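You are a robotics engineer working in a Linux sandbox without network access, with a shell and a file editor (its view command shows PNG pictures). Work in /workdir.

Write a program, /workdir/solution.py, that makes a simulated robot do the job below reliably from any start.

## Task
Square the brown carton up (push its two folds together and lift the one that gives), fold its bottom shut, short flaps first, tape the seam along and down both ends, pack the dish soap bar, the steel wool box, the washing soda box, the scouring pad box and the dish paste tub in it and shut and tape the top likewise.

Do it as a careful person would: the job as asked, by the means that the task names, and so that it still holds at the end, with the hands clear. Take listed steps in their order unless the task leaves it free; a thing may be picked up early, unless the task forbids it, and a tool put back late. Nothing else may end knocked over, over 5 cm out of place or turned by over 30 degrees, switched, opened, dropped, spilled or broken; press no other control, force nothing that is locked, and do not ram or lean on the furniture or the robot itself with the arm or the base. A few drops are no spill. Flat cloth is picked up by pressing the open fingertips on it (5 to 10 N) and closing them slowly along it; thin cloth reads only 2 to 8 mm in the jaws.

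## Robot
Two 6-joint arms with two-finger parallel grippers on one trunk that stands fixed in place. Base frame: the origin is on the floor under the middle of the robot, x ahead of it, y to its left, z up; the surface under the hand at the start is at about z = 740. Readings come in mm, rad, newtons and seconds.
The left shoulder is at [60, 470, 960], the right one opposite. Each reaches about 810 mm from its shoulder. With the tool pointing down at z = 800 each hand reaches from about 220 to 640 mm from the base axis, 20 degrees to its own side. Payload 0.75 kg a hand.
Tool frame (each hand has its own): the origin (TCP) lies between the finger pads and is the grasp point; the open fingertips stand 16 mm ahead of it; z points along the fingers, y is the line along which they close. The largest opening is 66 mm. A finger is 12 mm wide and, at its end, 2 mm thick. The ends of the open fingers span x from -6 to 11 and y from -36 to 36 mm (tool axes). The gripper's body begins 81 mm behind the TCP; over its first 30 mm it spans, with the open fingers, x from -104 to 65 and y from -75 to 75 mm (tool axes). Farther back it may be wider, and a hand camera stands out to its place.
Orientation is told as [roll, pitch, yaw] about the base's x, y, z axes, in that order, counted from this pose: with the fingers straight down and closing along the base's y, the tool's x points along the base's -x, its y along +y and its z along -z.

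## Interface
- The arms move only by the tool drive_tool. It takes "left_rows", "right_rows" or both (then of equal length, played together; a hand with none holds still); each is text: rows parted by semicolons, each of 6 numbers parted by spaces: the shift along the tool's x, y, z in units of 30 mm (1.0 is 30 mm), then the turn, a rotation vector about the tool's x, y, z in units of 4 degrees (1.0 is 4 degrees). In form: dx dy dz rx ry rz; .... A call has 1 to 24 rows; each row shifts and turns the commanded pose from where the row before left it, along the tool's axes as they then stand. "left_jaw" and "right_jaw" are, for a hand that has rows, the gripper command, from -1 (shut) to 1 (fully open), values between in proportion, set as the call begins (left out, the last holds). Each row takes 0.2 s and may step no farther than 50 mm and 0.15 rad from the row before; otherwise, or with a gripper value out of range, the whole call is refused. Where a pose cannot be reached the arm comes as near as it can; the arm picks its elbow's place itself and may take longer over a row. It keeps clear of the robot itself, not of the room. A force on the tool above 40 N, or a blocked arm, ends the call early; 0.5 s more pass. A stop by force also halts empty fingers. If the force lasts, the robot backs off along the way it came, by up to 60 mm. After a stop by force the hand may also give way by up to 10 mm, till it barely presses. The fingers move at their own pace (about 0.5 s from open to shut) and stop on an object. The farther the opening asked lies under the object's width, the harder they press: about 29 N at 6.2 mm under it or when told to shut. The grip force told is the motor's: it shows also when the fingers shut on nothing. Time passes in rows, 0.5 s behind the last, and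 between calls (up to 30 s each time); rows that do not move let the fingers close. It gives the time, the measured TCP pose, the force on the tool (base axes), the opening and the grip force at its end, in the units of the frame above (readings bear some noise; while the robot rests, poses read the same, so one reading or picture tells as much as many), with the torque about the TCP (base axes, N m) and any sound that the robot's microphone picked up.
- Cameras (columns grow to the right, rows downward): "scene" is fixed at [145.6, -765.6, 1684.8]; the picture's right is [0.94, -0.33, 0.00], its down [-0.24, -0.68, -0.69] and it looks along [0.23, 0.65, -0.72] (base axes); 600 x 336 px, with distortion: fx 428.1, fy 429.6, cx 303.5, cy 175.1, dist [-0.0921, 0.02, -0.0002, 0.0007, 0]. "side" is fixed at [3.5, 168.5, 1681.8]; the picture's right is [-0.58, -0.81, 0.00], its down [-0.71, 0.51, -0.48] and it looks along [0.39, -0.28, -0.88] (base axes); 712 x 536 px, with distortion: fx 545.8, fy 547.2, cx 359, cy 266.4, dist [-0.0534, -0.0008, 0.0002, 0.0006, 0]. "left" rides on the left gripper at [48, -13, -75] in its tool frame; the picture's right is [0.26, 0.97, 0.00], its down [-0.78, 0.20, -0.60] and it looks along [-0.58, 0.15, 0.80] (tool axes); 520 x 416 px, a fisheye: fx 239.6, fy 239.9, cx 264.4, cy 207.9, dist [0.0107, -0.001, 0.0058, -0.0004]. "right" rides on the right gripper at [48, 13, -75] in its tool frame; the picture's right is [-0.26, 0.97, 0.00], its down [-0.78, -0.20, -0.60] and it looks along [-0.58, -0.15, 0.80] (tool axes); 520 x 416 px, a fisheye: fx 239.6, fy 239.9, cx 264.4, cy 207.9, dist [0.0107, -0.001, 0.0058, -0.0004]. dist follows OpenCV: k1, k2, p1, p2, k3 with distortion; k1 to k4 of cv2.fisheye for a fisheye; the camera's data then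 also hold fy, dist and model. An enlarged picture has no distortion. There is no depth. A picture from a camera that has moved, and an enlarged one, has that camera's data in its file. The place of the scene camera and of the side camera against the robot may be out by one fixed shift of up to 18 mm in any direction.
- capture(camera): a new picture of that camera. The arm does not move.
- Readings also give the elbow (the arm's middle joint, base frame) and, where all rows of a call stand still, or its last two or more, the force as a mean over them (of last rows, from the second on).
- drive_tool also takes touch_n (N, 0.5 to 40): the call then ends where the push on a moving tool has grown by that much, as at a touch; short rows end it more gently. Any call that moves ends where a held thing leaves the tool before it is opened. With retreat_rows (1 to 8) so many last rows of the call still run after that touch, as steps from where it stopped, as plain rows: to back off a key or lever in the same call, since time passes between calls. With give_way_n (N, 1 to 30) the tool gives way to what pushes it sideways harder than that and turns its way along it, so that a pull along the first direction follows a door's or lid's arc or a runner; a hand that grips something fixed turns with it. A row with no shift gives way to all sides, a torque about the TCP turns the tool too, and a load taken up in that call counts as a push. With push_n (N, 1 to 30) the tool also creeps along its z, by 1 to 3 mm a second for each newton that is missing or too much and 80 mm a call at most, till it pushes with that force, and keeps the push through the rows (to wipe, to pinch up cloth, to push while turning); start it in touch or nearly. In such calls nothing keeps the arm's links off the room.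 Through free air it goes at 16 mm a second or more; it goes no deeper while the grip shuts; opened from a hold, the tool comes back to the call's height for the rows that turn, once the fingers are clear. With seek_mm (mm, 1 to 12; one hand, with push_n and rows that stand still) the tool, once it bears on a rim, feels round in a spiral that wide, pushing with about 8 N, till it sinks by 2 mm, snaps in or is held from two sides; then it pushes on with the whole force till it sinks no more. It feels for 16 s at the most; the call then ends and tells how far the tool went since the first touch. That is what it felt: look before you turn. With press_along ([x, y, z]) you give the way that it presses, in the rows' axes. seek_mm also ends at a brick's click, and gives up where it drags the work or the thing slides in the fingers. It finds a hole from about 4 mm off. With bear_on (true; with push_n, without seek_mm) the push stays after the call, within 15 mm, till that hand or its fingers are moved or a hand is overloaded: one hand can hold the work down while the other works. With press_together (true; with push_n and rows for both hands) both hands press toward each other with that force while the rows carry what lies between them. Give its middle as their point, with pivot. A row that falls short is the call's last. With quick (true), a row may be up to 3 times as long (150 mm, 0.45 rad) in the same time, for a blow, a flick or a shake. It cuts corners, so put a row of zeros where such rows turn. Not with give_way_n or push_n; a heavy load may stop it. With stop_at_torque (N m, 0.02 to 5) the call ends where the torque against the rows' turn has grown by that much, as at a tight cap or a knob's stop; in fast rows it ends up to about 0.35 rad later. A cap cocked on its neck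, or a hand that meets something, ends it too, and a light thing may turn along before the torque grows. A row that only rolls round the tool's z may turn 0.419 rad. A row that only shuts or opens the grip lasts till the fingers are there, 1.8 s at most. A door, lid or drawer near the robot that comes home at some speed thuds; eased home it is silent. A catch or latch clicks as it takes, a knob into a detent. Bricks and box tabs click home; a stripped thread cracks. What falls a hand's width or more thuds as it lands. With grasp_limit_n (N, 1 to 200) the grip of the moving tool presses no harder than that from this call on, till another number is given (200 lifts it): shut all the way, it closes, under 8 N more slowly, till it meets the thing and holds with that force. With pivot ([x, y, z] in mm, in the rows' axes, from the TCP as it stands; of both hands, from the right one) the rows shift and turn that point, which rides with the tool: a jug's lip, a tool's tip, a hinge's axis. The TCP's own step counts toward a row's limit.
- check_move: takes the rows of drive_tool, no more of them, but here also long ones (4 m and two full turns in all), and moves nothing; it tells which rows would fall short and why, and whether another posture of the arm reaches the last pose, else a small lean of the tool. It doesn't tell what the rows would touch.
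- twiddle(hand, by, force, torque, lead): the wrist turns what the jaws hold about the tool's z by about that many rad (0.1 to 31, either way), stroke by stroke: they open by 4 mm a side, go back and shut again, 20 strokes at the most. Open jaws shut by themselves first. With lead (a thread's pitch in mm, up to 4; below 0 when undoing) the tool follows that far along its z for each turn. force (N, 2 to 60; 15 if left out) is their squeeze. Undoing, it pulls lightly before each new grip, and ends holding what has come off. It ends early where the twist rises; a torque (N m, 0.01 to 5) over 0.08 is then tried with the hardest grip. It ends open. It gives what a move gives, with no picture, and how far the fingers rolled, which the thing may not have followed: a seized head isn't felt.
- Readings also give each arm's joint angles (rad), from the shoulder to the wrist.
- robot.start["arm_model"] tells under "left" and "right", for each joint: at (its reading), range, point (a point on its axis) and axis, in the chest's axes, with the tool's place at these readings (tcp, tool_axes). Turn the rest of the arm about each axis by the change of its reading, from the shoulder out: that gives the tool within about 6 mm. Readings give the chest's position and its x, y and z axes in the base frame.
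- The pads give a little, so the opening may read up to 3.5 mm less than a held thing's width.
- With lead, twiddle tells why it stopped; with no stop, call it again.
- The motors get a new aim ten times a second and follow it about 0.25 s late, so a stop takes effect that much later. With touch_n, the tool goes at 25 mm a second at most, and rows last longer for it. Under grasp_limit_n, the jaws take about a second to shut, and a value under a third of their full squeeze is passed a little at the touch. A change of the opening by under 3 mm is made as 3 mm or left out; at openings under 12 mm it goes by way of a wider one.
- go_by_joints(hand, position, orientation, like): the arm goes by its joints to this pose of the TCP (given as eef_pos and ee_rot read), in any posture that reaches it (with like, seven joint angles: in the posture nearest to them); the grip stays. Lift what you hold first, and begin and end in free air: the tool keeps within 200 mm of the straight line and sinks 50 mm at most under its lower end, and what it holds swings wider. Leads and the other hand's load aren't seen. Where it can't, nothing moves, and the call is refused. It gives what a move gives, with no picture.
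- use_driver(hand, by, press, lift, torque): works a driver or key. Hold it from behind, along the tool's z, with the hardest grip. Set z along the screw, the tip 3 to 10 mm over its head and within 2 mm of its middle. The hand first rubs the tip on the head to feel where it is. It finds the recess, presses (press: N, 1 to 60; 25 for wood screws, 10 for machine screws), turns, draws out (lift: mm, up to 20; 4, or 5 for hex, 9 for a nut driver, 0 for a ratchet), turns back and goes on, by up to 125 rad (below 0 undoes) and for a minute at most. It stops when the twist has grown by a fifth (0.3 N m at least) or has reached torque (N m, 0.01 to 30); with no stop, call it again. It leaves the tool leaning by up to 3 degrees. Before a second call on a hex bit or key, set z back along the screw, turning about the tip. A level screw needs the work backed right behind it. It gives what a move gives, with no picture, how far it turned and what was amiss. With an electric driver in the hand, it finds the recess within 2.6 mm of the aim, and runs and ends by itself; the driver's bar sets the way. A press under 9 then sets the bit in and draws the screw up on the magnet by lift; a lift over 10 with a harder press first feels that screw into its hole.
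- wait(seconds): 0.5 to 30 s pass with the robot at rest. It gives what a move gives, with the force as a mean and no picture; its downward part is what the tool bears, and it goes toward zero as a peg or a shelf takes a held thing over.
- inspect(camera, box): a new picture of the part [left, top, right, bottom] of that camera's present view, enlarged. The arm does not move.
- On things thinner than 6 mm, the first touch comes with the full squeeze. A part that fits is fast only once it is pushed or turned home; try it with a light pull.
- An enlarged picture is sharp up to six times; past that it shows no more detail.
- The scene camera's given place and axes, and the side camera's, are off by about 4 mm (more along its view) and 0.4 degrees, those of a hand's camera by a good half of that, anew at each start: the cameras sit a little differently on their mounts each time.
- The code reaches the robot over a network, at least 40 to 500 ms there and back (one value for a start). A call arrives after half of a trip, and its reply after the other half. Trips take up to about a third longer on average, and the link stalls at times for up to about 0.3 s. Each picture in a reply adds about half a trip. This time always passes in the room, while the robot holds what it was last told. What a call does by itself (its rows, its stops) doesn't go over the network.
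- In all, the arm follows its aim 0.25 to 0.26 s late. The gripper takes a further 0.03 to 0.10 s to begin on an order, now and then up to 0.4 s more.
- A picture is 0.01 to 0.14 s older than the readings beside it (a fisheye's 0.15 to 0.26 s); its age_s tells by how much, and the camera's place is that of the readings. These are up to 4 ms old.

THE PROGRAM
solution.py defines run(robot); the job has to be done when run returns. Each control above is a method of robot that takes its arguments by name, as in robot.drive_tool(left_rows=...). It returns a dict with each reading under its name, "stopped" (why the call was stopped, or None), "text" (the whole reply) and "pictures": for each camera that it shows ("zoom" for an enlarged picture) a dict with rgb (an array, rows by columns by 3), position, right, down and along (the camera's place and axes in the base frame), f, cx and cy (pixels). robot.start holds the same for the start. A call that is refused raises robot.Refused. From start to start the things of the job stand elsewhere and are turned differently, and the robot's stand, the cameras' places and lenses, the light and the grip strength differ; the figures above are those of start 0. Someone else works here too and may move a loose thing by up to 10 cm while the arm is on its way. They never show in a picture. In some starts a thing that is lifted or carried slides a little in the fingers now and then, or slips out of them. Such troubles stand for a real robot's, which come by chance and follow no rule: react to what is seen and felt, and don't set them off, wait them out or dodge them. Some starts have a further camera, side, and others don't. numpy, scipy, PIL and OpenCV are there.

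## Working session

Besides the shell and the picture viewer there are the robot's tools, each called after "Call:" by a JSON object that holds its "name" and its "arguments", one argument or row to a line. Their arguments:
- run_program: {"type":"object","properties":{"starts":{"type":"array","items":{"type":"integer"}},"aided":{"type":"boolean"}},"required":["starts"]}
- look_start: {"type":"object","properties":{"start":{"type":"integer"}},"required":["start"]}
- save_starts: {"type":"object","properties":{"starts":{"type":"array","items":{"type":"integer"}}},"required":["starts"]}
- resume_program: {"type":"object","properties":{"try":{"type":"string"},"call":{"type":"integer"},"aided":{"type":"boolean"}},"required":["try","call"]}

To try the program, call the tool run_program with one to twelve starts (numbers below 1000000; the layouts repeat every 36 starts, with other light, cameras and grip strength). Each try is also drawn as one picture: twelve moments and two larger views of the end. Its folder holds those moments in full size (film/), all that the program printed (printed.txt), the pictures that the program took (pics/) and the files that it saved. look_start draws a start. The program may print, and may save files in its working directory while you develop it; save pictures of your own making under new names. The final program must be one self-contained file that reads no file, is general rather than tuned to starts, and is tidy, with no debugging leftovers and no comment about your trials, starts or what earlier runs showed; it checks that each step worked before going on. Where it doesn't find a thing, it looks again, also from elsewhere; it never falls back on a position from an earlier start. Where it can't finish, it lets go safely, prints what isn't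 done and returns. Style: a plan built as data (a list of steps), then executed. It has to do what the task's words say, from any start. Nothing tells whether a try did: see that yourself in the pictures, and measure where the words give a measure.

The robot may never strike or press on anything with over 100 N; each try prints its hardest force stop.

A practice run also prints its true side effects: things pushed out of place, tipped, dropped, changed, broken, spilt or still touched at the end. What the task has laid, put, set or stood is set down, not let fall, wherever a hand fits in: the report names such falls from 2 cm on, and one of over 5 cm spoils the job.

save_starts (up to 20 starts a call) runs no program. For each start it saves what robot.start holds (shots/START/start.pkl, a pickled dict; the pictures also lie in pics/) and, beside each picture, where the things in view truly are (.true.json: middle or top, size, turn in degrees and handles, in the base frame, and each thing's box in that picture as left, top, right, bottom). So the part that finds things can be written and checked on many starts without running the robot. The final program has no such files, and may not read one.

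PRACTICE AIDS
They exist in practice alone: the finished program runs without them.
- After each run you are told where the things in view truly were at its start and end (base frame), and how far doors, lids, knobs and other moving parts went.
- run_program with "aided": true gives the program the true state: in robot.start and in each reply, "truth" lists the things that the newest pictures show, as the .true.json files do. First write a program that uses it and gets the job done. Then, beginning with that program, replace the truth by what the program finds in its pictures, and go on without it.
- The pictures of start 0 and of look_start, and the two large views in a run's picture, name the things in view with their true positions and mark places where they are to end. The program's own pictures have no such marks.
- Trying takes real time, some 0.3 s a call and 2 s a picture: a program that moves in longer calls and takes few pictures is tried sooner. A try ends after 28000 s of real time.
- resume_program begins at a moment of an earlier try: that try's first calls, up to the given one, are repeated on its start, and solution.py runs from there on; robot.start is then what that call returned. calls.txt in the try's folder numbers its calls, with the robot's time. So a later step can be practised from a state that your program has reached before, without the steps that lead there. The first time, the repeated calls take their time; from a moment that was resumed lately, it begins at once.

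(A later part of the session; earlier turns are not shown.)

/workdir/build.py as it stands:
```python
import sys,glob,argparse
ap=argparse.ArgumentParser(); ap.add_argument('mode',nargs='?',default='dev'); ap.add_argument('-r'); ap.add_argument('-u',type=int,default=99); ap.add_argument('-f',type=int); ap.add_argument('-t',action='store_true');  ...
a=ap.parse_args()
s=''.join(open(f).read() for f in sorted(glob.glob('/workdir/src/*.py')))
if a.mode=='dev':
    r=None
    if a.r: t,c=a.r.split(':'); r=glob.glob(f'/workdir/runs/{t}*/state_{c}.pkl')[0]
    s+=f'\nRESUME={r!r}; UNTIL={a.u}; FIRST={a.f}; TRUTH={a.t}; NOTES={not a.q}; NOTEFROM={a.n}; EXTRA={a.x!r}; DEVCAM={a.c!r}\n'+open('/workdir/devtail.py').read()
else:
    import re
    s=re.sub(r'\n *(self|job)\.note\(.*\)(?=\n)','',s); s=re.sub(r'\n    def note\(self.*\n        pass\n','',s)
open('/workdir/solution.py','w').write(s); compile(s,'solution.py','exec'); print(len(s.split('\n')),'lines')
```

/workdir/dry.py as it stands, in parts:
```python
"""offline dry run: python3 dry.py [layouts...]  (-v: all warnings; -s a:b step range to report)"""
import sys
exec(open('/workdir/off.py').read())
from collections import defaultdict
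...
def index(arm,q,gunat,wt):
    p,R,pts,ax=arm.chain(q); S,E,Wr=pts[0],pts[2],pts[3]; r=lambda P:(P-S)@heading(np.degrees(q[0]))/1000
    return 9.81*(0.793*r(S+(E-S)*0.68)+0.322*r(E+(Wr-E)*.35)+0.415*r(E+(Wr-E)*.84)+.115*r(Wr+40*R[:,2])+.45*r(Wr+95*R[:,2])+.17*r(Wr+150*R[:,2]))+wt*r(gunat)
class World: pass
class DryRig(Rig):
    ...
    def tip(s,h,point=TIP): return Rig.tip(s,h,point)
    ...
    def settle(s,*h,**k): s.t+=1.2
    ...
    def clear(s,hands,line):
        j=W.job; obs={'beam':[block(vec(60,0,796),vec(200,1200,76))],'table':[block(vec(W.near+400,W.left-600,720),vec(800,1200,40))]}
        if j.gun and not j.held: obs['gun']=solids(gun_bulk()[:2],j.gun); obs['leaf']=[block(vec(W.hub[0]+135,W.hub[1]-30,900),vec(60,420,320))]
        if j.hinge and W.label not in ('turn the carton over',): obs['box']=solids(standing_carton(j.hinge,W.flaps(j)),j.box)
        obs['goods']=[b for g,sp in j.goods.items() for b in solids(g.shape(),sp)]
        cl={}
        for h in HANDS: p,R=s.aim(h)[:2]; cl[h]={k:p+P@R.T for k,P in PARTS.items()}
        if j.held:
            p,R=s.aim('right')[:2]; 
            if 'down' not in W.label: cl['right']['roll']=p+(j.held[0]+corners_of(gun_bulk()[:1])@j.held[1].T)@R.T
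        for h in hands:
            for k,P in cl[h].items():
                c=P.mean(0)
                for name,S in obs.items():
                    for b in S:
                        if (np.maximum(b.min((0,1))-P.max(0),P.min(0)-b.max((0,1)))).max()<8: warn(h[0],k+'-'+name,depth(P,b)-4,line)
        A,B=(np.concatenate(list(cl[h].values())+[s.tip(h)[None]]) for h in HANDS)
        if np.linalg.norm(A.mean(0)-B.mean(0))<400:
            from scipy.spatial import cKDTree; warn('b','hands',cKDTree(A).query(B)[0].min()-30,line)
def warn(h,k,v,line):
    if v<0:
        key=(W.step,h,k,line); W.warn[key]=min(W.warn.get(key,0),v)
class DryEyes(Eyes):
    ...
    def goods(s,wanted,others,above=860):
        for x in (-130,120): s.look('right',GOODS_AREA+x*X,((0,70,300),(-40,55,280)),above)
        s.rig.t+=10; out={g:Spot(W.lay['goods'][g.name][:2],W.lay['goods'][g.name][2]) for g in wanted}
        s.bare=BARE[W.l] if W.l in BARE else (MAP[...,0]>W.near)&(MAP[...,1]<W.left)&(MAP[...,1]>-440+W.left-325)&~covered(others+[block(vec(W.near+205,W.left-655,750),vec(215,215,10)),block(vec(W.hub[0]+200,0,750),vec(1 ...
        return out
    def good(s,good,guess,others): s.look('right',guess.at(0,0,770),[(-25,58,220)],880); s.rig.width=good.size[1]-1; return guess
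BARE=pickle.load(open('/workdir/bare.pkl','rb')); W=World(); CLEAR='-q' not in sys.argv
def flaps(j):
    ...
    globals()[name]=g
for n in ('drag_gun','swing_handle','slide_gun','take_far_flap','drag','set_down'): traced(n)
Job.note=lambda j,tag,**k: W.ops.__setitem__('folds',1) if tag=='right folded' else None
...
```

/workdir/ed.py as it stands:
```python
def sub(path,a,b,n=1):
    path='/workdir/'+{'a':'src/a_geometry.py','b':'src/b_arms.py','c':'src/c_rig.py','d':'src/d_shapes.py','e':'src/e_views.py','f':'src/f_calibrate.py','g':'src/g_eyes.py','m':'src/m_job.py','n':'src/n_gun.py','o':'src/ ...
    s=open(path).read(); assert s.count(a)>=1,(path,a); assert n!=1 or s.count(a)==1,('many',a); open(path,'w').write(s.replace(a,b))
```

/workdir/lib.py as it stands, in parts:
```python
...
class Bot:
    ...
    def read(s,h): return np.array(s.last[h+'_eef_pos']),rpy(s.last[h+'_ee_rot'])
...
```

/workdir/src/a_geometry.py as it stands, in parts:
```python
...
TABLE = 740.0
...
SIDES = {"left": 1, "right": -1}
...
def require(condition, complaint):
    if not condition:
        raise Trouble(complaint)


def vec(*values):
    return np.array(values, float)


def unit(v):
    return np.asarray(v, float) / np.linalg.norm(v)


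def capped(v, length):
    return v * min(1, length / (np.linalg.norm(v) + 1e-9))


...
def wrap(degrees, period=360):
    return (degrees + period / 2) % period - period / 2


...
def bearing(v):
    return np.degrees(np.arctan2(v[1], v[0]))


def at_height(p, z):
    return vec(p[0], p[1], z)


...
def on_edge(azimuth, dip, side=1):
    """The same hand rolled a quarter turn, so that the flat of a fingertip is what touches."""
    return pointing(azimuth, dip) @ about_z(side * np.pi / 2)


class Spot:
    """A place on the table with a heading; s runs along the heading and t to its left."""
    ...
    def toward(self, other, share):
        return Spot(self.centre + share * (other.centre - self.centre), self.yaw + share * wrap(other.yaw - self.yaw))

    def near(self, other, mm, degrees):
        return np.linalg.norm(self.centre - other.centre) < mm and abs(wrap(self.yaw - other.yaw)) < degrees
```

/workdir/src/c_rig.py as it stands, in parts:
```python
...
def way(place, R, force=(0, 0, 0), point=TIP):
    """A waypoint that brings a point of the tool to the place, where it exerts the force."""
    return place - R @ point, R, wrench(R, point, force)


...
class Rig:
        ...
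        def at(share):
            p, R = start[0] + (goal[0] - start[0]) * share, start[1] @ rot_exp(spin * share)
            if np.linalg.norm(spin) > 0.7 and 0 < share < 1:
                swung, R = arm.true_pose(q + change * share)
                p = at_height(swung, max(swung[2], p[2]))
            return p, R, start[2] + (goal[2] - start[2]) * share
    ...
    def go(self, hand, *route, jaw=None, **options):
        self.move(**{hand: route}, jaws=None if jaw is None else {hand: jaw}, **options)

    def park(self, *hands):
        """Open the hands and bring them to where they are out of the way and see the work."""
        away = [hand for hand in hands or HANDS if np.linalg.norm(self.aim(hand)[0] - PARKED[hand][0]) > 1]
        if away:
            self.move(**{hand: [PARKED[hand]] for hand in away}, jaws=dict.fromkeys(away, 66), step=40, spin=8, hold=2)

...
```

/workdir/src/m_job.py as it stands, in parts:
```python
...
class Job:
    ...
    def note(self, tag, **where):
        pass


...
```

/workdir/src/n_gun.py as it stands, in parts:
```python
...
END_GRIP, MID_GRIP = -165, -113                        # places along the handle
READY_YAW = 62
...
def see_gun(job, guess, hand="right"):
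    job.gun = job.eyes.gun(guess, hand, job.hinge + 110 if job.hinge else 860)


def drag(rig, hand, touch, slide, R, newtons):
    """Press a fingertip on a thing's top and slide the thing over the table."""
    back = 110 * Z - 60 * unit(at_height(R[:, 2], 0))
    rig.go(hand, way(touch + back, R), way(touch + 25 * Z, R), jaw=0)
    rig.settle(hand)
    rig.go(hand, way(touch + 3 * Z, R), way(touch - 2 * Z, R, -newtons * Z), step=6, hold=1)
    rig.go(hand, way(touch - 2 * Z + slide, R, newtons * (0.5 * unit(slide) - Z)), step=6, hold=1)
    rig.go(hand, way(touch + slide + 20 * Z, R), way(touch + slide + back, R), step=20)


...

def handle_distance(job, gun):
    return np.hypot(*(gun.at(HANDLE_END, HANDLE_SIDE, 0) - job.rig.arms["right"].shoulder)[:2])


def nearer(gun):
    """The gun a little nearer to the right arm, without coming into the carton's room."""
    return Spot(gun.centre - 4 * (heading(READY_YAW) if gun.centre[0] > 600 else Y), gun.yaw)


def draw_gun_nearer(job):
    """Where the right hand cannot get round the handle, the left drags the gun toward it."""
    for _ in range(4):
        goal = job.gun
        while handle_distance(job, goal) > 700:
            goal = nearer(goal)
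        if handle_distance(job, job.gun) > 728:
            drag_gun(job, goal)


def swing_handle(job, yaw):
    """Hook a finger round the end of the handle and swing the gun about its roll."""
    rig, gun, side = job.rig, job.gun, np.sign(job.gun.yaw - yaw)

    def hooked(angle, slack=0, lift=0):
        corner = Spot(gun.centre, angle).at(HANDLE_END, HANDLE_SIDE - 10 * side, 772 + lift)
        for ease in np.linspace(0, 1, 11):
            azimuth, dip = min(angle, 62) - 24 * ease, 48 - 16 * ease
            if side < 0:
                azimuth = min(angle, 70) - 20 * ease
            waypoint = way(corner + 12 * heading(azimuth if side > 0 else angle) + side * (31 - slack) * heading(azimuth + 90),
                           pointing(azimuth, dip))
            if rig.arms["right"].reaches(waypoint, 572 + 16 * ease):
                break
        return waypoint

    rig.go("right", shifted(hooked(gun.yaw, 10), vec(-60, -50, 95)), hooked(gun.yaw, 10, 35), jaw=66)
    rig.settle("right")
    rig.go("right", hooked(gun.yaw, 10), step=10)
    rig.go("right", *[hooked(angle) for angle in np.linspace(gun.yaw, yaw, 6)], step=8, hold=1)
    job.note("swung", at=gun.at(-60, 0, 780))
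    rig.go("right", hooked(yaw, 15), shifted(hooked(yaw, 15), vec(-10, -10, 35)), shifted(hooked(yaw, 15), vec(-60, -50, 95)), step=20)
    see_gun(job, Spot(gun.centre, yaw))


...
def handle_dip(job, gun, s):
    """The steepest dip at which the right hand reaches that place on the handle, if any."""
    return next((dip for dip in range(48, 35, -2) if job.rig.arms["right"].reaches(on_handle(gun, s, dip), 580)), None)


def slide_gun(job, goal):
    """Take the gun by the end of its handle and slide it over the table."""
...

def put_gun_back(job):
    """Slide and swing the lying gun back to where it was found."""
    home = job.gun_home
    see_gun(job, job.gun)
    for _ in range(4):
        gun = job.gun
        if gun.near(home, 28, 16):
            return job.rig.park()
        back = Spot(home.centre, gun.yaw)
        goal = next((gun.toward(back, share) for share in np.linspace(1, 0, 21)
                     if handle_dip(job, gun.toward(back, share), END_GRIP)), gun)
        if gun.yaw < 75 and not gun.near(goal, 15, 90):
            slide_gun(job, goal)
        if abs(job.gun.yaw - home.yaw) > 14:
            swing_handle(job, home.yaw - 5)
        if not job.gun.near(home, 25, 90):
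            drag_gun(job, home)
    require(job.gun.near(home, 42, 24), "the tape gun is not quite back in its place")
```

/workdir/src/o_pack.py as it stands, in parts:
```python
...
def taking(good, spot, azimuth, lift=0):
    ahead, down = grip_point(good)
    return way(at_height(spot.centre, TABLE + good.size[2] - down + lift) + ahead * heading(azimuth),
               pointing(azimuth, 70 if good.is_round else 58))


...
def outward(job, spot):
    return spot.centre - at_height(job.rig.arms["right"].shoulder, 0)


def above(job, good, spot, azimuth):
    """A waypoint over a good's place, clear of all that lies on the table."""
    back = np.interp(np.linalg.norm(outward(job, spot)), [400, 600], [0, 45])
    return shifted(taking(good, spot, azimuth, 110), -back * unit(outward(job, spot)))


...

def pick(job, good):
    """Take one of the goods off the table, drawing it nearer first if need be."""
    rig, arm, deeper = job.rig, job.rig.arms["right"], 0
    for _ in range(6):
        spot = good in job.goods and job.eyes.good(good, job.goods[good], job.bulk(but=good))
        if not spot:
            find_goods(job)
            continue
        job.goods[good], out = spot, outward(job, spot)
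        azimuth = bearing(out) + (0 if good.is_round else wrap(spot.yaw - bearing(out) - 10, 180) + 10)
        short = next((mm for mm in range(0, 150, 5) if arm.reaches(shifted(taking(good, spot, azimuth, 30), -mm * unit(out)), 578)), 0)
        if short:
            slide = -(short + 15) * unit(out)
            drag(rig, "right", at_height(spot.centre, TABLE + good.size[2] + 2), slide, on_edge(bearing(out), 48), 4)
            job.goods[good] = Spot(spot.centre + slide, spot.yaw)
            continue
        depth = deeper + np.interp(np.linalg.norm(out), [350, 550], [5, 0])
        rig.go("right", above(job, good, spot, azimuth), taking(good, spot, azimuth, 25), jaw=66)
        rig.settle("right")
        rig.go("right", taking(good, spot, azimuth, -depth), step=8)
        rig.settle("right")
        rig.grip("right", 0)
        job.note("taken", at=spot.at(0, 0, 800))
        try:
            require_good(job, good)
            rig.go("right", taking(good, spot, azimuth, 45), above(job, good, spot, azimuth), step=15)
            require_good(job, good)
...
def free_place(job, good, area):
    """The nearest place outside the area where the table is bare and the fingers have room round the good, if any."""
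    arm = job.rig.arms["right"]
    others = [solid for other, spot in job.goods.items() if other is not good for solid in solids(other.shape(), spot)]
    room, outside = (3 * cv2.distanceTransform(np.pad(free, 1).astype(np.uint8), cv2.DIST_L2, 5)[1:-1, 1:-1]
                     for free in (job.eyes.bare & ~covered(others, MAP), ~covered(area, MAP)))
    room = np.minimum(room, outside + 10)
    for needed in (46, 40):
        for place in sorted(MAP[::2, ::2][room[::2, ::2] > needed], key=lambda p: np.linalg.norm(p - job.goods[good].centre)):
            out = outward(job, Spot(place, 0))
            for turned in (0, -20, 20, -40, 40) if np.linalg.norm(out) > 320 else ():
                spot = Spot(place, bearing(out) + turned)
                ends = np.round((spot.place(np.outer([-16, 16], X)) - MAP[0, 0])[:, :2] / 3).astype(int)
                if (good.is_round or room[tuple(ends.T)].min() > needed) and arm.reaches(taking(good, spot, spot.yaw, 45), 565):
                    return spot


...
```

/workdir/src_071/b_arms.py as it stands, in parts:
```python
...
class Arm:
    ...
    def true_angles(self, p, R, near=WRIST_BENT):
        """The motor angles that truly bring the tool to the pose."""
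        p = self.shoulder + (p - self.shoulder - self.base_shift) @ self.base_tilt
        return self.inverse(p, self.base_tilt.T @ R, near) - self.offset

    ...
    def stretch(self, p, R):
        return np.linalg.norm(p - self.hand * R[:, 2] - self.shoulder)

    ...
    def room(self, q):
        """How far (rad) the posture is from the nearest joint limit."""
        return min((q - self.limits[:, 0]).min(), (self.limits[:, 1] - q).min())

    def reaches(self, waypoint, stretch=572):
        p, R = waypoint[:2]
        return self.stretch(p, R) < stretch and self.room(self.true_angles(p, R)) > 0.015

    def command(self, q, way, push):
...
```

```bash
cd /workdir && wc -l src/*.py | tail -13 | tr '\n' ' '; sed -n '208p;248p;254p;294p' src/n_gun.py | cut -c1-150; time python3 dry.py -q -i | cut -c1-200
```

```text
  125 src/a_geometry.py    97 src/b_arms.py   189 src/c_rig.py   157 src/d_shapes.py   165 src/e_views.py    78 src/f_calibrate.py   169 src/g_eyes.py   399 src/m_job.py   324 src/n_gun.py   168 src/o_pack.py    94 src/z_plan.py  1965 total         rig.go("right", *[shifted(rolling(job, *stage), aside) for stage in stages], step=step, spin=3, hold=2)
    rig.go("right", rolling(job, 150, 35, 15, t=-70), rolling(job, -40, 35, 18, t=-60), rolling(job, -142, 25, 18), step=15, spin=3)
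    rig.go("left", on_lid(job, 55, -9, 18), on_lid(job, 45, 48, 18), on_lid(job, 45, 50, 2, 8), step=10, hold=1)
    rig.go("right", lowering(0, propped(42), 10, 3), step=6, spin=3, hold=1)
0 t=1083 2:set_dowx2 ready=[-11 -89],62 6:slide_g 18:drag 27:slide_g
1 t=1179 1:drag_gux2 1:dragx2 2:drag 2:set_dowx3 ready=[-75 -80],62 6:slide_g 18:drag 27:slide_g
2 t=1075 STAYS steel wool box STAYS dish soap bar 2:set_dowx2 ready=[ -9 -49],62 6:slide_g 27:slide_g
3 t=1062 2:set_dow ready=[-18 -35],62 6:slide_g 18:drag 27:slide_g
4 t=983 ready=[0 0],62
5 t=1102 1:drag_gux4 2:set_dowx2 ready=[ -58 -109],62 6:drag_gux4 6:slide_g 18:drag 27:slide_g
6 t=1088 2:set_dowx2 ready=[-24 -45],62 6:slide_g 15:drag 27:slide_g
7 t=1039 2:set_dow ready=[-18 -35],62 6:slide_g 27:slide_g
8 t=1165 1:drag_gu 1:drag 2:set_dowx4 ready=[-53 -98],62 6:slide_g 15:drag 27:slide_g
9 t=1058 2:set_dowx2 ready=[0 0],62 18:drag
10 t=1192 1:drag_gu 1:drag 2:drag 2:set_dowx4 ready=[ -58 -109],62 6:slide_g 18:drag 27:slide_g
11 t=1061 2:set_dow ready=[-43 -81],62 6:slide_g 18:drag 27:slide_g
12 t=1072 1:drag_gu 1:drag 2:set_dow ready=[-48 -91],62 6:slide_g 18:drag 27:slide_g
13 t=1154 1:drag_gu 1:drag STAYS dish soap bar 2:drag 2:set_dowx4 ready=[ -63 -104],62 6:slide_g 27:slide_g
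14 t=1158 1:drag_gu 1:drag 2:set_dowx4 ready=[ -58 -109],62 6:slide_g 18:drag 27:slide_g
15 t=1142 1:drag_gu 1:drag 2:set_dowx3 ready=[ -69 -126],62 6:slide_g 18:drag 27:slide_g
16 t=1096 2:set_dowx2 ready=[-26 -85],62 6:slide_g 15:drag 27:slide_g
17 t=1073 2:set_dow ready=[-13 -24],62 6:slide_g 18:drag 27:slide_g
18 t=1108 STAYS steel wool box 2:drag 2:set_dowx2 ready=[-28 -84],62 6:slide_g 18:drag 27:slide_g
19 t=984 ready=[0 0],62
20 t=1008 2:set_dow ready=[0 0],62
21 t=1092 STAYS dish soap bar 2:set_dowx3 ready=[-24 -81],62 6:slide_g 27:slide_g
22 t=1117 2:set_dowx3 ready=[-11 -21],62 6:slide_g 18:drag 27:slide_g
23 t=977 ready=[0 0],62
24 t=1172 1:drag_gu 1:drag 2:drag 2:set_dowx4 ready=[   0 -148],62 6:slide_g 27:slide_g
25 t=1139 2:set_dowx3 ready=[  -9 -105],62 6:slide_g 17:drag 18:drag 27:slide_g
26 t=974 ready=[0 0],62
27 t=1043 2:set_dow ready=[-33 -63],62 6:slide_g 27:slide_g
28 t=1079 2:set_dow ready=[-22 -42],62 6:slide_g 15:drag 18:drag 27:slide_g
29 t=1089 2:set_dowx2 ready=[-30 -56],62 6:slide_g 18:drag 27:slide_g
30 t=1003 2:set_dow ready=[0 0],62
31 t=1125 2:set_dowx3 ready=[-18 -99],62 6:slide_g 17:drag 27:slide_g
32 t=1082 1:drag_gu 1:drag 2:set_dow ready=[-72 -27],62 6:slide_g 15:drag 27:slide_g
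33 t=1161 1:drag_gu 1:drag 2:drag 2:set_dowx3 ready=[-50 -85],62 6:slide_g 16:drag 27:slide_g
34 t=1178 1:drag_gux2 1:dragx2 STAYS dish soap bar 2:drag 2:set_dowx3 ready=[-85 -78],62 6:slide_g 18:drag 27:slide_g
35 t=1091 2:drag 2:set_dowx2 ready=[-37 -70],62 6:slide_g 27:slide_g
1 l far n=7 15:-5 13:-5 8:-4 33:-4 n21,n23,n24,n25
1 l q4 n=1 24:-5 n23,n24
2 r dq n=1 10:-69 n24,n25
2 r q4 n=3 10:-11 1:-7 34:-6 n24,n25,o84,o86,o88,o90
3 l far n=3 4:-2 9:-2 19:-2 m151
3 l q4 n=2 6:-1 18:-1 m72,m74
4 l far n=14 1:-8 2:-8 8:-8 10:-8 m205
6 r far n=4 5:-15 11:-2 31:-1 35:-1 n77,n79,n80
6 r room1 n=1 5:-11 n77,n79,n80
7 l far n=1 5:-0 m280
9 l far n=1 5:-0 n260
9 r lift n=1 5:-2 n208
10 r lift n=36 30:-9 20:-8 19:-8 24:-6 n294
14 r dq n=2 22:-81 29:-70 o62,o70
14 r near n=1 4:-12 g34
14 r q4 n=2 29:-10 22:-5 o150,o62,o64,o70
14 r room3 n=1 29:-2 o70
15 r dq n=2 8:-81 28:-68 n24,n25
15 r q4 n=3 8:-11 28:-11 16:-7 n23,n24,n25
16 r q4 n=2 10:-11 33:-11 n23,n24,n25,o62,o64,o70
17 r q4 n=1 31:-9 n24,n25
24 r far n=1 5:-12 n208
24 r lift n=1 5:-6 n208
24 r room1 n=1 5:-3 n208
25 r lift n=36 30:-10 20:-9 19:-8 24:-7 n294
27 r dq n=2 10:-8 24:-1 g34
27 r far n=9 34:-21 15:-18 1:-13 5:-13 n80,n82
27 r room1 n=8 34:-17 15:-13 1:-9 5:-9 n80,n82
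real	1m52.512s
user	3m29.812s
sys	0m4.702s
```

```bash
cd /workdir && cat > e5.py <<'E'
from ed import sub
sub('b','''        p, R = waypoint[:2]
        return self.stretch(p, R) < stretch and self.room(self.true_angles(p, R)) > 0.015
''','''        """Whether the arm gets there within its joints' limits and without straightening its wrist."""
        q = self.true_angles(*waypoint[:2])
        return self.stretch(*waypoint[:2]) < stretch and self.room(q) > 0.015 and abs(q[4]) > 0.14
''')
s=open('src/n_gun.py').read()
def swap(first,last,new):
    global s
    a=s.index(first); b=s.index(last,a) if last else len(s); s=s[:a]+new+s[b:]
swap('def drag(','def handle_distance','''def drag(rig, hand, touch, slide, newtons):
    """Press a fingertip on a thing's top and slide the thing over the table."""
    arm = rig.arms[hand]
    for turned in (25, 15, 0):
        R = on_edge(bearing(touch - arm.shoulder) + SIDES[hand] * turned, 46)
        if arm.reaches(way(touch, R), 580):
            break
    back = 110 * Z - 60 * unit(at_height(R[:, 2], 0))
    rig.go(hand, way(touch + back, R), way(touch + 25 * Z, R), jaw=0)
    rig.settle(hand)
    rig.go(hand, way(touch + 3 * Z, R), way(touch - 2 * Z, R, -newtons * Z), step=6, hold=1)
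    rig.go(hand, way(touch - 2 * Z + slide, R, newtons * (0.5 * unit(slide) - Z)), step=6, hold=1)
    rig.go(hand, way(touch + slide + 20 * Z, R), way(touch + slide + back, R), step=20)


''')
swap('def draw_gun_nearer','def swing_handle','''def draw_gun_nearer(job):
    """Where the right hand cannot get round the handle, the left drags the gun by a fingertip over its weight."""
    shoulder, reach = at_height(job.rig.arms["left"].shoulder, 797), 731
    for _ in range(4):
        goal = job.gun
        while handle_distance(job, goal) > 700:
            goal = nearer(goal)
        start, end = (gun.at(-22, -11, 797) - shoulder for gun in (job.gun, goal))
        touch, beyond = capped(start, reach), np.linalg.norm(start) - reach
        if handle_distance(job, job.gun) < 728 or beyond > 45:
            return
        slide = -(beyond + 8) * unit(start) if beyond > 8 else capped(end, reach) - touch
        job.rig.park("right")
        drag(job.rig, "left", shoulder + touch, slide, 7)
        job.note("dragged", at=job.gun.at(-60, 0, 780))
        see_gun(job, Spot(job.gun.centre + slide, job.gun.yaw), "left")
        job.rig.park("left")


''')
swap('def put_gun_back',None,'''def put_gun_back(job):
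    """Slide the lying gun back to where it was found, and swing its handle back as far as the hand reaches."""
    home = job.gun_home
    yaw = next((yaw for yaw in home.yaw - np.arange(3, 16) if handle_distance(job, Spot(home.centre, yaw)) < 735), home.yaw - 16)
    see_gun(job, job.gun)
    for _ in range(5):
        gun, back = job.gun, Spot(home.centre, job.gun.yaw)
        if gun.near(Spot(home.centre, yaw), 26, 8):
            break
        if gun.near(back, 22, 90):
            swing_handle(job, yaw)
        elif gun.yaw < READY_YAW + 10 and handle_dip(job, gun, END_GRIP):
            slide_gun(job, next(goal for goal in (gun.toward(back, share) for share in np.linspace(1, 0, 21))
                                if handle_dip(job, goal, END_GRIP)))
        else:
            swing_handle(job, min(READY_YAW, gun.yaw - 8))
    job.rig.park()
    require(job.gun.near(home, 40, 25), "the tape gun is not back in its place")
''')
open('src/n_gun.py','w').write(s)
s=open('src/o_pack.py').read()
swap('        azimuth = bearing(out) + (0 if','        depth = deeper','''        azimuth, short = approach(job, good, spot)
        if short:
            slide = -(short + 15) * unit(out)
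            drag(rig, "right", at_height(spot.centre, TABLE + good.size[2] + 2), slide, 4)
            job.goods[good] = Spot(spot.centre + slide, spot.yaw)
            continue
''')
s=s.replace('''def pick(job, good):''','''def can_take(job, good, spot, azimuth, stretch):
    return all(job.rig.arms["right"].reaches(taking(good, spot, azimuth, lift), stretch + lift / 2) for lift in range(0, 90, 15))


def approach(job, good, spot):
    """The way that the fingers are to point, nearly along the good, and how much nearer it first has to come."""
    out = outward(job, spot)
    along = bearing(out) + (0 if good.is_round else wrap(spot.yaw - bearing(out) - 10, 180) + 10)
    return next(((along + turned, short) for short in range(0, 160, 5) for turned in (0, 6, -6, 12, -12, 18, -18)
                 if can_take(job, good, Spot(spot.centre - short * unit(out), 0), along + turned, 570)), (along, 0))


def pick(job, good):''').replace("    rig, arm, deeper = job.rig, job.rig.arms[\"right\"], 0\n","    rig, deeper = job.rig, 0\n")
s=s.replace('''arm.reaches(taking(good, spot, spot.yaw, 45), 565)''','''can_take(job, good, spot, spot.yaw, 558)''').replace('''    arm = job.rig.arms["right"]
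    others =''','''    others =''')
open('src/o_pack.py','w').write(s)
s=open('dry.py').read().replace("'drag_gun',","")
s=s.replace("from scipy.spatial import cKDTree; warn('b','hands',cKDTree(A).query(B)[0].min()-30,line)","from scipy.spatial import cKDTree; d,n1,n2=min((cKDTree(P).query(Q)[0].min(),a,b) for a,P in [*cl['left'].items(),('tip',s.tip('left')[None])] for b,Q in [*cl['right'].items(),('tip',s.tip('right')[None])]); warn('b',f'hands-{n1}-{n2}',d-25,line)")
s=s.replace("W=World();","W=World(); exec(os.environ.get('SET',''));").replace("import sys\n","import sys,os\n",1)
open('dry.py','w').write(s)
E
python3 e5.py; for d in "28,35" "32,40" "36,44"; do echo $d; SET="HANGING_DIP=dict(zip((ON_FLAPS,ON_BOTTOM),($d)))" python3 dry.py 20 5 7:24 | grep -E "^(7|8|9|22|23|24) "; done
```

```text
28,35
7 b hands-rail-bigcam n=2 5:-9 20:-9 m293,m294,m333
7 l far n=1 5:-0 m280
9 b hands-cam-roll n=2 20:-17 5:-17 n208,n254
9 b hands-rail-roll n=2 5:-1 20:-1 n208
9 l far n=1 5:-0 n260
22 b hands-rail-bigcam n=2 20:-9 5:-9 m293,m294,m333
24 b hands-cam-roll n=2 20:-17 5:-17 n208,n254
24 b hands-rail-roll n=2 20:-1 5:-1 n208
24 r lift n=1 5:-3 n208
32,40
7 b hands-rail-bigcam n=2 5:-9 20:-9 m293,m294,m333
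7 l far n=1 5:-0 m280
9 b hands-cam-roll n=2 20:-17 5:-17 n208,n254
9 b hands-rail-roll n=2 20:-1 5:-1 n208
9 l far n=1 5:-0 n260
9 r lift n=1 5:-0 n208
22 b hands-rail-bigcam n=2 20:-9 5:-9 m293,m294,m333
24 b hands-cam-roll n=2 20:-17 5:-17 n208,n254
24 b hands-rail-roll n=2 20:-1 5:-1 n208
24 r lift n=1 5:-5 n208
36,44
7 b hands-rail-bigcam n=2 5:-9 20:-9 m293,m294,m333
7 l far n=1 5:-0 m280
9 b hands-cam-roll n=2 20:-17 5:-17 n208,n254
9 b hands-rail-roll n=2 5:-1 20:-1 n208
9 l far n=1 5:-0 n260
9 r lift n=1 5:-2 n208
22 b hands-rail-bigcam n=2 20:-9 5:-9 m293,m294,m333
24 b hands-cam-roll n=2 20:-17 5:-17 n208,n254
24 b hands-rail-roll n=2 20:-1 5:-1 n208
24 r far n=1 5:-12 n208
24 r lift n=1 5:-6 n208
24 r room1 n=1 5:-3 n208
```

```bash
cd /workdir && cat > e6.py <<'E'
from ed import sub
sub('n','ON_BOTTOM: 44}','ON_BOTTOM: 41}')
sub('m','''        return Spot(vec(max(x, self.eyes.table_near + 70), 10), yaw)
''','''        """Where the standing carton is worked on: well on the table, and as near the arms as that allows."""
        beyond = max(0, self.eyes.table_near + 70 - x)
        return Spot(vec(x + beyond, 10 - 0.3 * beyond), yaw)
''')
E
python3 e6.py; python3 dry.py -q | cut -c1-200; python3 build.py
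```

```text
2 t=1075 STAYS steel wool box STAYS dish soap bar 2:set_dowx2 ready=[ -9 -49],62 6:slide_g 27:slide_g
13 t=1157 1:drag STAYS dish soap bar 2:drag 2:set_dowx4 ready=[ -63 -104],62 6:slide_g 27:slide_g
18 t=1114 STAYS steel wool box 2:drag 2:set_dowx2 ready=[-28 -84],62 6:slide_g 18:drag 27:slide_g
21 t=1092 STAYS dish soap bar 2:set_dowx3 ready=[-24 -81],62 6:slide_g 27:slide_g
34 t=1183 1:dragx2 STAYS dish soap bar 2:drag 2:set_dowx3 ready=[-85 -74],62 6:slide_g 18:drag 27:slide_g
1 l far n=9 14:-14 10:-5 15:-3 13:-3 n26,n28,n29,n30
2 r dq n=3 34:-575 1:-575 10:-575 n29,n30
2 r room5 n=9 1:-10 34:-10 10:-9 13:-5 n28,n29,n30
3 l far n=3 4:-2 9:-2 19:-2 m153
3 l q4 n=2 6:-1 18:-1 m74,m76
4 l far n=15 1:-8 2:-8 8:-8 10:-8 m207
6 r dq n=1 32:-1 n77
6 r far n=5 5:-15 32:-3 11:-2 31:-1 n77,n79,n80
6 r room1 n=2 5:-11 32:-0 n77,n79,n80
7 l far n=1 5:-8 m282,m284,m352
8 l far n=1 5:-1 m316
9 l far n=1 5:-6 n254,n260
9 r lift n=1 5:-2 n208
10 r lift n=36 30:-9 20:-8 19:-8 24:-6 n294
14 r dq n=2 22:-24 29:-13 o73
14 r near n=1 4:-12 g34
15 r dq n=3 8:-575 16:-575 28:-73 n29,n30
15 r q4 n=1 28:-11 n26,n28,n29,n30
15 r room5 n=2 8:-10 16:-10 n28,n29,n30
17 r dq n=1 31:-574 n29,n30
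17 r room5 n=1 31:-11 n29,n30
18 r room5 n=17 1:-5 29:-5 5:-5 15:-5 n29,n30
24 r far n=1 5:-1 n208
24 r lift n=1 5:-5 n208
25 r lift n=36 30:-9 20:-8 19:-8 24:-7 n294
27 r dq n=1 33:-0 g34
27 r far n=15 5:-10 32:-3 1:-2 24:-2 n80,n82
27 r room1 n=9 5:-7 1:-2 34:-2 32:-0 n80,n82
2091 lines
```

```bash
cd /workdir && cat > e6.py <<'E'
from ed import sub
sub('n','''        R = on_edge(bearing(touch - arm.shoulder) + SIDES[hand] * turned, 46)
        if arm.reaches(way(touch, R), 580):
''','''        R = on_edge(bearing(touch - arm.shoulder) + turned, 46)
        if all(arm.reaches(way(place, R), 578) for place in (touch, touch + slide)):
''')
sub('o','''        rig.go("right", above(job, good, spot, azimuth), taking(good, spot, azimuth, 25), jaw=66)
''','''        rig.go("right", above(job, good, spot, azimuth), jaw=66)
        rig.go("right", taking(good, spot, azimuth, 25), step=15)
''')
E
python3 e6.py; python3 dry.py 1 34 10 8 16 28 31 14 24 22 -q | grep -E "^(1|2|1[4-8]) " | cut -c1-200; python3 build.py
```

```text
1 l far n=3 8:-2 34:-1 1:-1 n26,n28,n29,n30
2092 lines
```

Call:
{"name": "run_program", "arguments": {
  "starts": [361,430,447,492,514,545,598,620,657,704,749,769],
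  "aided": true
}}

```text
start 361: the program ran to its end; ended at 1195 s after 687 calls; force stops 0; side effects: none; picture: runs/072_start361/film.png
truly, at the start (base frame, mm): dish soap bar middle [341.0, -135.0, 755.0], turned -166.0 degrees; brown carton inside top [363.0, 147.0, 813.0], turned -61.0 degrees; steel wool box middle [439.0, -156.0, 760.0], turned -87.0 degrees; washing soda box middle [533.0, -126.0, 758.0], turned -156.0 degrees; scouring pad box middle [630.0, -206.0, 759.0], turned -91.0 degrees; dish paste tub middle [729.0, -230.0, 759.0], turned 85.0 degrees; brown carton left bottom flap middle [315.0, 156.0, 748.0], turned to 0.0 degrees (shut 90.0, open 0.0); brown carton front bottom flap middle [327.0, 127.0, 742.0], turned to 0.0 degrees (shut 90.0, open 0.0); brown carton left wall middle [388.0, 195.0, 748.0], turned to 2.0 degrees (shut 90.0, open 0.0); brown carton left top flap middle [460.0, 235.0, 748.0], turned to 0.0 degrees (shut 90.0, open 0.0); brown carton back bottom flap middle [394.0, 5.0, 751.0], turned to 0.0 degrees (shut 90.0, open 0.0); brown carton front top flap middle [478.0, 211.0, 742.0], turned to 0.0 degrees (shut 90.0, open 0.0); brown carton back wall middle [470.0, 47.0, 751.0], turned to 178.0 degrees (shut 90.0, open 0.0); brown carton right bottom flap middle [412.0, -20.0, 744.0], turned to -0.0 degrees (shut 90.0, open 0.0); brown carton right wall middle [484.0, 20.0, 744.0], turned to 2.0 degrees (shut 90.0, open 0.0); brown carton back top flap middle [545.0, 88.0, 751.0], turned to 0.0 degrees (shut 90.0, open 0.0)
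truly, at the end (base frame, mm): brown carton middle [398.0, 64.0, 792.0], turned -45.0 degrees; dish soap bar middle [318.0, 59.0, 762.0], turned -134.0 degrees; brown carton inside top [347.0, 14.0, 748.0], turned -45.0 degrees; steel wool box middle [416.0, -24.0, 805.0], turned -133.0 degrees; washing soda box middle [368.0, 28.0, 761.0], turned -134.0 degrees; scouring pad box middle [409.0, -25.0, 766.0], turned -132.0 degrees; dish paste tub middle [366.0, 28.0, 798.0], turned 112.0 degrees; brown carton right top flap middle [395.0, -37.0, 839.0], turned to 90.0 degrees (shut 90.0, open 0.0); brown carton back top flap middle [326.0, -16.0, 843.0], turned to 90.1 degrees (shut 90.0, open 0.0); brown carton left top flap middle [304.0, 59.0, 839.0], turned to 90.0 degrees (shut 90.0, open 0.0); brown carton front top flap middle [373.0, 39.0, 843.0], turned to 90.3 degrees (shut 90.0, open 0.0); brown carton back wall middle [301.0, -41.0, 792.0], turned to 92.6 degrees (shut 90.0, open 0.0); brown carton right wall middle [421.0, -61.0, 792.0], turned to 87.4 degrees (shut 90.0, open 0.0); brown carton left wall middle [278.0, 84.0, 792.0], turned to 87.4 degrees (shut 90.0, open 0.0); folded blue t-shirt middle [461.0, -324.0, 770.0], turned -89.0 degrees; folded cream t-shirt middle [467.0, -319.0, 750.0], turned -91.0 degrees
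truly, parts that move: brown carton left bottom flap turns from 90 (shut) to 0 (open) degrees: 0 at the start, 0 to 146.4 on the way, 89.7 at the end; brown carton front bottom flap turns from 90 (shut) to 0 (open) degrees: 0 at the start, -1.5 to 90.4 on the way, 90 at the end; brown carton left wall turns from 90 (shut) to 0 (open) degrees: 2 at the start, 2 to 135 on the way, 87.4 at the end; brown carton left top flap turns from 90 (shut) to 0 (open) degrees: 0 at the start, 0 to 147.3 on the way, 90 at the end; brown carton back bottom flap turns from 90 (shut) to 0 (open) degrees: 0 at the start, -10.1 to 90.4 on the way, 90 at the end; brown carton front top flap turns from 90 (shut) to 0 (open) degrees: 0 at the start, -0.7 to 90.4 on the way, 90.3 at the end; brown carton back wall turns from 90 (shut) to 0 (open) degrees: 178 at the start, 45 to 178 on the way, 92.6 at the end; brown carton right bottom flap turns from 90 (shut) to 0 (open) degrees: -0 at the start, -0 to 147.2 on the way, 89.7 at the end
undone: []

start 430: the program ran to its end; ended at 1486 s after 688 calls; force stops 0; side effects: none; picture: runs/072_start430/film.png
truly, at the start (base frame, mm): brown carton middle [440.0, 172.0, 742.0], turned -111.0 degrees; dish soap bar middle [321.0, -143.0, 755.0], turned 108.0 degrees; brown carton inside top [398.0, 188.0, 813.0], turned -111.0 degrees; steel wool box middle [417.0, -126.0, 760.0], turned -2.0 degrees; washing soda box middle [506.0, -118.0, 758.0], turned -101.0 degrees; scouring pad box middle [588.0, -123.0, 759.0], turned -86.0 degrees; dish paste tub middle [712.0, -247.0, 759.0], turned -12.0 degrees; folded blue t-shirt middle [461.0, -324.0, 770.0], turned -89.0 degrees; brown carton right top flap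 middle [456.0, -16.0, 744.0], turned to -0.0 degrees (shut 90.0, open 0.0); folded cream t-shirt middle [467.0, -319.0, 750.0], turned -91.0 degrees; brown carton right wall middle [379.0, 13.0, 744.0], turned to 2.0 degrees (shut 90.0, open 0.0); brown carton back bottom flap middle [310.0, 72.0, 751.0], turned to 0.0 degrees (shut 90.0, open 0.0); brown carton back top flap middle [471.0, 11.0, 751.0], turned to 0.0 degrees (shut 90.0, open 0.0); brown carton back wall middle [390.0, 42.0, 751.0], turned to 178.0 degrees (shut 90.0, open 0.0); brown carton front bottom flap middle [360.0, 203.0, 742.0], turned to 0.0 degrees (shut 90.0, open 0.0); brown carton right bottom flap middle [302.0, 43.0, 744.0], turned to -0.0 degrees (shut 90.0, open 0.0)
truly, at the end (base frame, mm): brown carton middle [398.0, 60.0, 792.0], turned -45.0 degrees; dish soap bar middle [317.0, 55.0, 762.0], turned 45.0 degrees; brown carton inside top [347.0, 10.0, 748.0], turned -45.0 degrees; steel wool box middle [417.0, -29.0, 805.0], turned 48.0 degrees; washing soda box middle [367.0, 27.0, 761.0], turned -135.0 degrees; scouring pad box middle [405.0, -22.0, 766.0], turned -133.0 degrees; dish paste tub middle [368.0, 24.0, 798.0], turned 16.0 degrees; brown carton right top flap middle [395.0, -41.0, 839.0], turned to 90.0 degrees (shut 90.0, open 0.0); brown carton back top flap middle [326.0, -20.0, 843.0], turned to 90.1 degrees (shut 90.0, open 0.0); brown carton left top flap middle [303.0, 55.0, 839.0], turned to 90.0 degrees (shut 90.0, open 0.0); brown carton back wall middle [300.0, -45.0, 792.0], turned to 92.7 degrees (shut 90.0, open 0.0); brown carton front top flap middle [372.0, 35.0, 843.0], turned to 90.3 degrees (shut 90.0, open 0.0); brown carton right wall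 middle [421.0, -65.0, 792.0], turned to 87.3 degrees (shut 90.0, open 0.0); brown carton left wall middle [277.0, 79.0, 792.0], turned to 87.3 degrees (shut 90.0, open 0.0); folded blue t-shirt middle [461.0, -324.0, 770.0], turned -89.0 degrees; folded cream t-shirt middle [467.0, -319.0, 750.0], turned -91.0 degrees
truly, parts that move: brown carton right top flap turns from 90 (shut) to 0 (open) degrees: -0 at the start, -0 to 104.3 on the way, 90 at the end; brown carton right wall turns from 90 (shut) to 0 (open) degrees: 2 at the start, 2 to 135 on the way, 87.3 at the end; brown carton back bottom flap turns from 90 (shut) to 0 (open) degrees: 0 at the start, -8.8 to 90.4 on the way, 90 at the end; brown carton back top flap turns from 90 (shut) to 0 (open) degrees: 0 at the start, -0.2 to 90.7 on the way, 90.1 at the end; brown carton back wall turns from 90 (shut) to 0 (open) degrees: 178 at the start, 45 to 178 on the way, 92.7 at the end; brown carton front bottom flap turns from 90 (shut) to 0 (open) degrees: 0 at the start, -1.5 to 90.4 on the way, 90 at the end; brown carton right bottom flap turns from 90 (shut) to 0 (open) degrees: -0 at the start, -0 to 147.6 on the way, 89.7 at the end; brown carton left bottom flap turns from 90 (shut) to 0 (open) degrees: 0 at the start, 0 to 146.9 on the way, 89.7 at the end
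undone: []

start 447: the program ran to its end; ended at 1257 s after 664 calls; force stops 0; side effects: ct pads broken; picture: runs/072_start447/film.png
truly, at the start (base frame, mm): dish soap bar middle [302.0, -247.0, 755.0], turned -91.0 degrees; brown carton inside top [405.0, 171.0, 813.0], turned -78.0 degrees; steel wool box middle [395.0, -116.0, 760.0], turned -85.0 degrees; washing soda box middle [503.0, -111.0, 758.0], turned -88.0 degrees; scouring pad box middle [579.0, -131.0, 759.0], turned -95.0 degrees; dish paste tub middle [665.0, -203.0, 759.0], turned 176.0 degrees; brown carton left wall middle [442.0, 209.0, 748.0], turned to 2.0 degrees (shut 90.0, open 0.0); brown carton left top flap middle [523.0, 226.0, 748.0], turned to 0.0 degrees (shut 90.0, open 0.0); brown carton left bottom flap middle [362.0, 193.0, 748.0], turned to 0.0 degrees (shut 90.0, open 0.0); brown carton front top flap middle [533.0, 198.0, 742.0], turned to 0.0 degrees (shut 90.0, open 0.0); brown carton front bottom flap middle [364.0, 162.0, 742.0], turned to 0.0 degrees (shut 90.0, open 0.0); brown carton right bottom flap middle [403.0, -3.0, 744.0], turned to -0.0 degrees (shut 90.0, open 0.0); brown carton back bottom flap middle [393.0, 25.0, 751.0], turned to 0.0 degrees (shut 90.0, open 0.0); brown carton back wall middle [477.0, 43.0, 751.0], turned to 178.0 degrees (shut 90.0, open 0.0); brown carton back top flap middle [562.0, 61.0, 751.0], turned to 0.0 degrees (shut 90.0, open 0.0); brown carton right wall middle [483.0, 13.0, 744.0], turned to 2.0 degrees (shut 90.0, open 0.0)
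truly, at the end (base frame, mm): brown carton middle [394.0, 63.0, 792.0], turned -43.0 degrees; dish soap bar middle [315.0, 54.0, 762.0], turned -132.0 degrees; brown carton inside top [345.0, 11.0, 748.0], turned -43.0 degrees; steel wool box middle [413.0, -28.0, 805.0], turned -131.0 degrees; washing soda box middle [364.0, 29.0, 761.0], turned -131.0 degrees; scouring pad box middle [401.0, -25.0, 766.0], turned -129.0 degrees; dish paste tub middle [365.0, 28.0, 798.0], turned -164.0 degrees; brown carton right top flap middle [394.0, -37.0, 839.0], turned to 90.0 degrees (shut 90.0, open 0.0); brown carton back top flap middle [325.0, -19.0, 843.0], turned to 90.1 degrees (shut 90.0, open 0.0); brown carton left top flap middle [300.0, 56.0, 839.0], turned to 90.0 degrees (shut 90.0, open 0.0); brown carton front top flap middle [370.0, 38.0, 843.0], turned to 90.3 degrees (shut 90.0, open 0.0); brown carton right wall middle [421.0, -61.0, 792.0], turned to 87.3 degrees (shut 90.0, open 0.0); brown carton back wall middle [300.0, -45.0, 792.0], turned to 92.7 degrees (shut 90.0, open 0.0); brown carton left wall middle [273.0, 79.0, 792.0], turned to 87.3 degrees (shut 90.0, open 0.0); folded blue t-shirt middle [461.0, -324.0, 770.0], turned -89.0 degrees; folded cream t-shirt middle [467.0, -319.0, 750.0], turned -91.0 degrees
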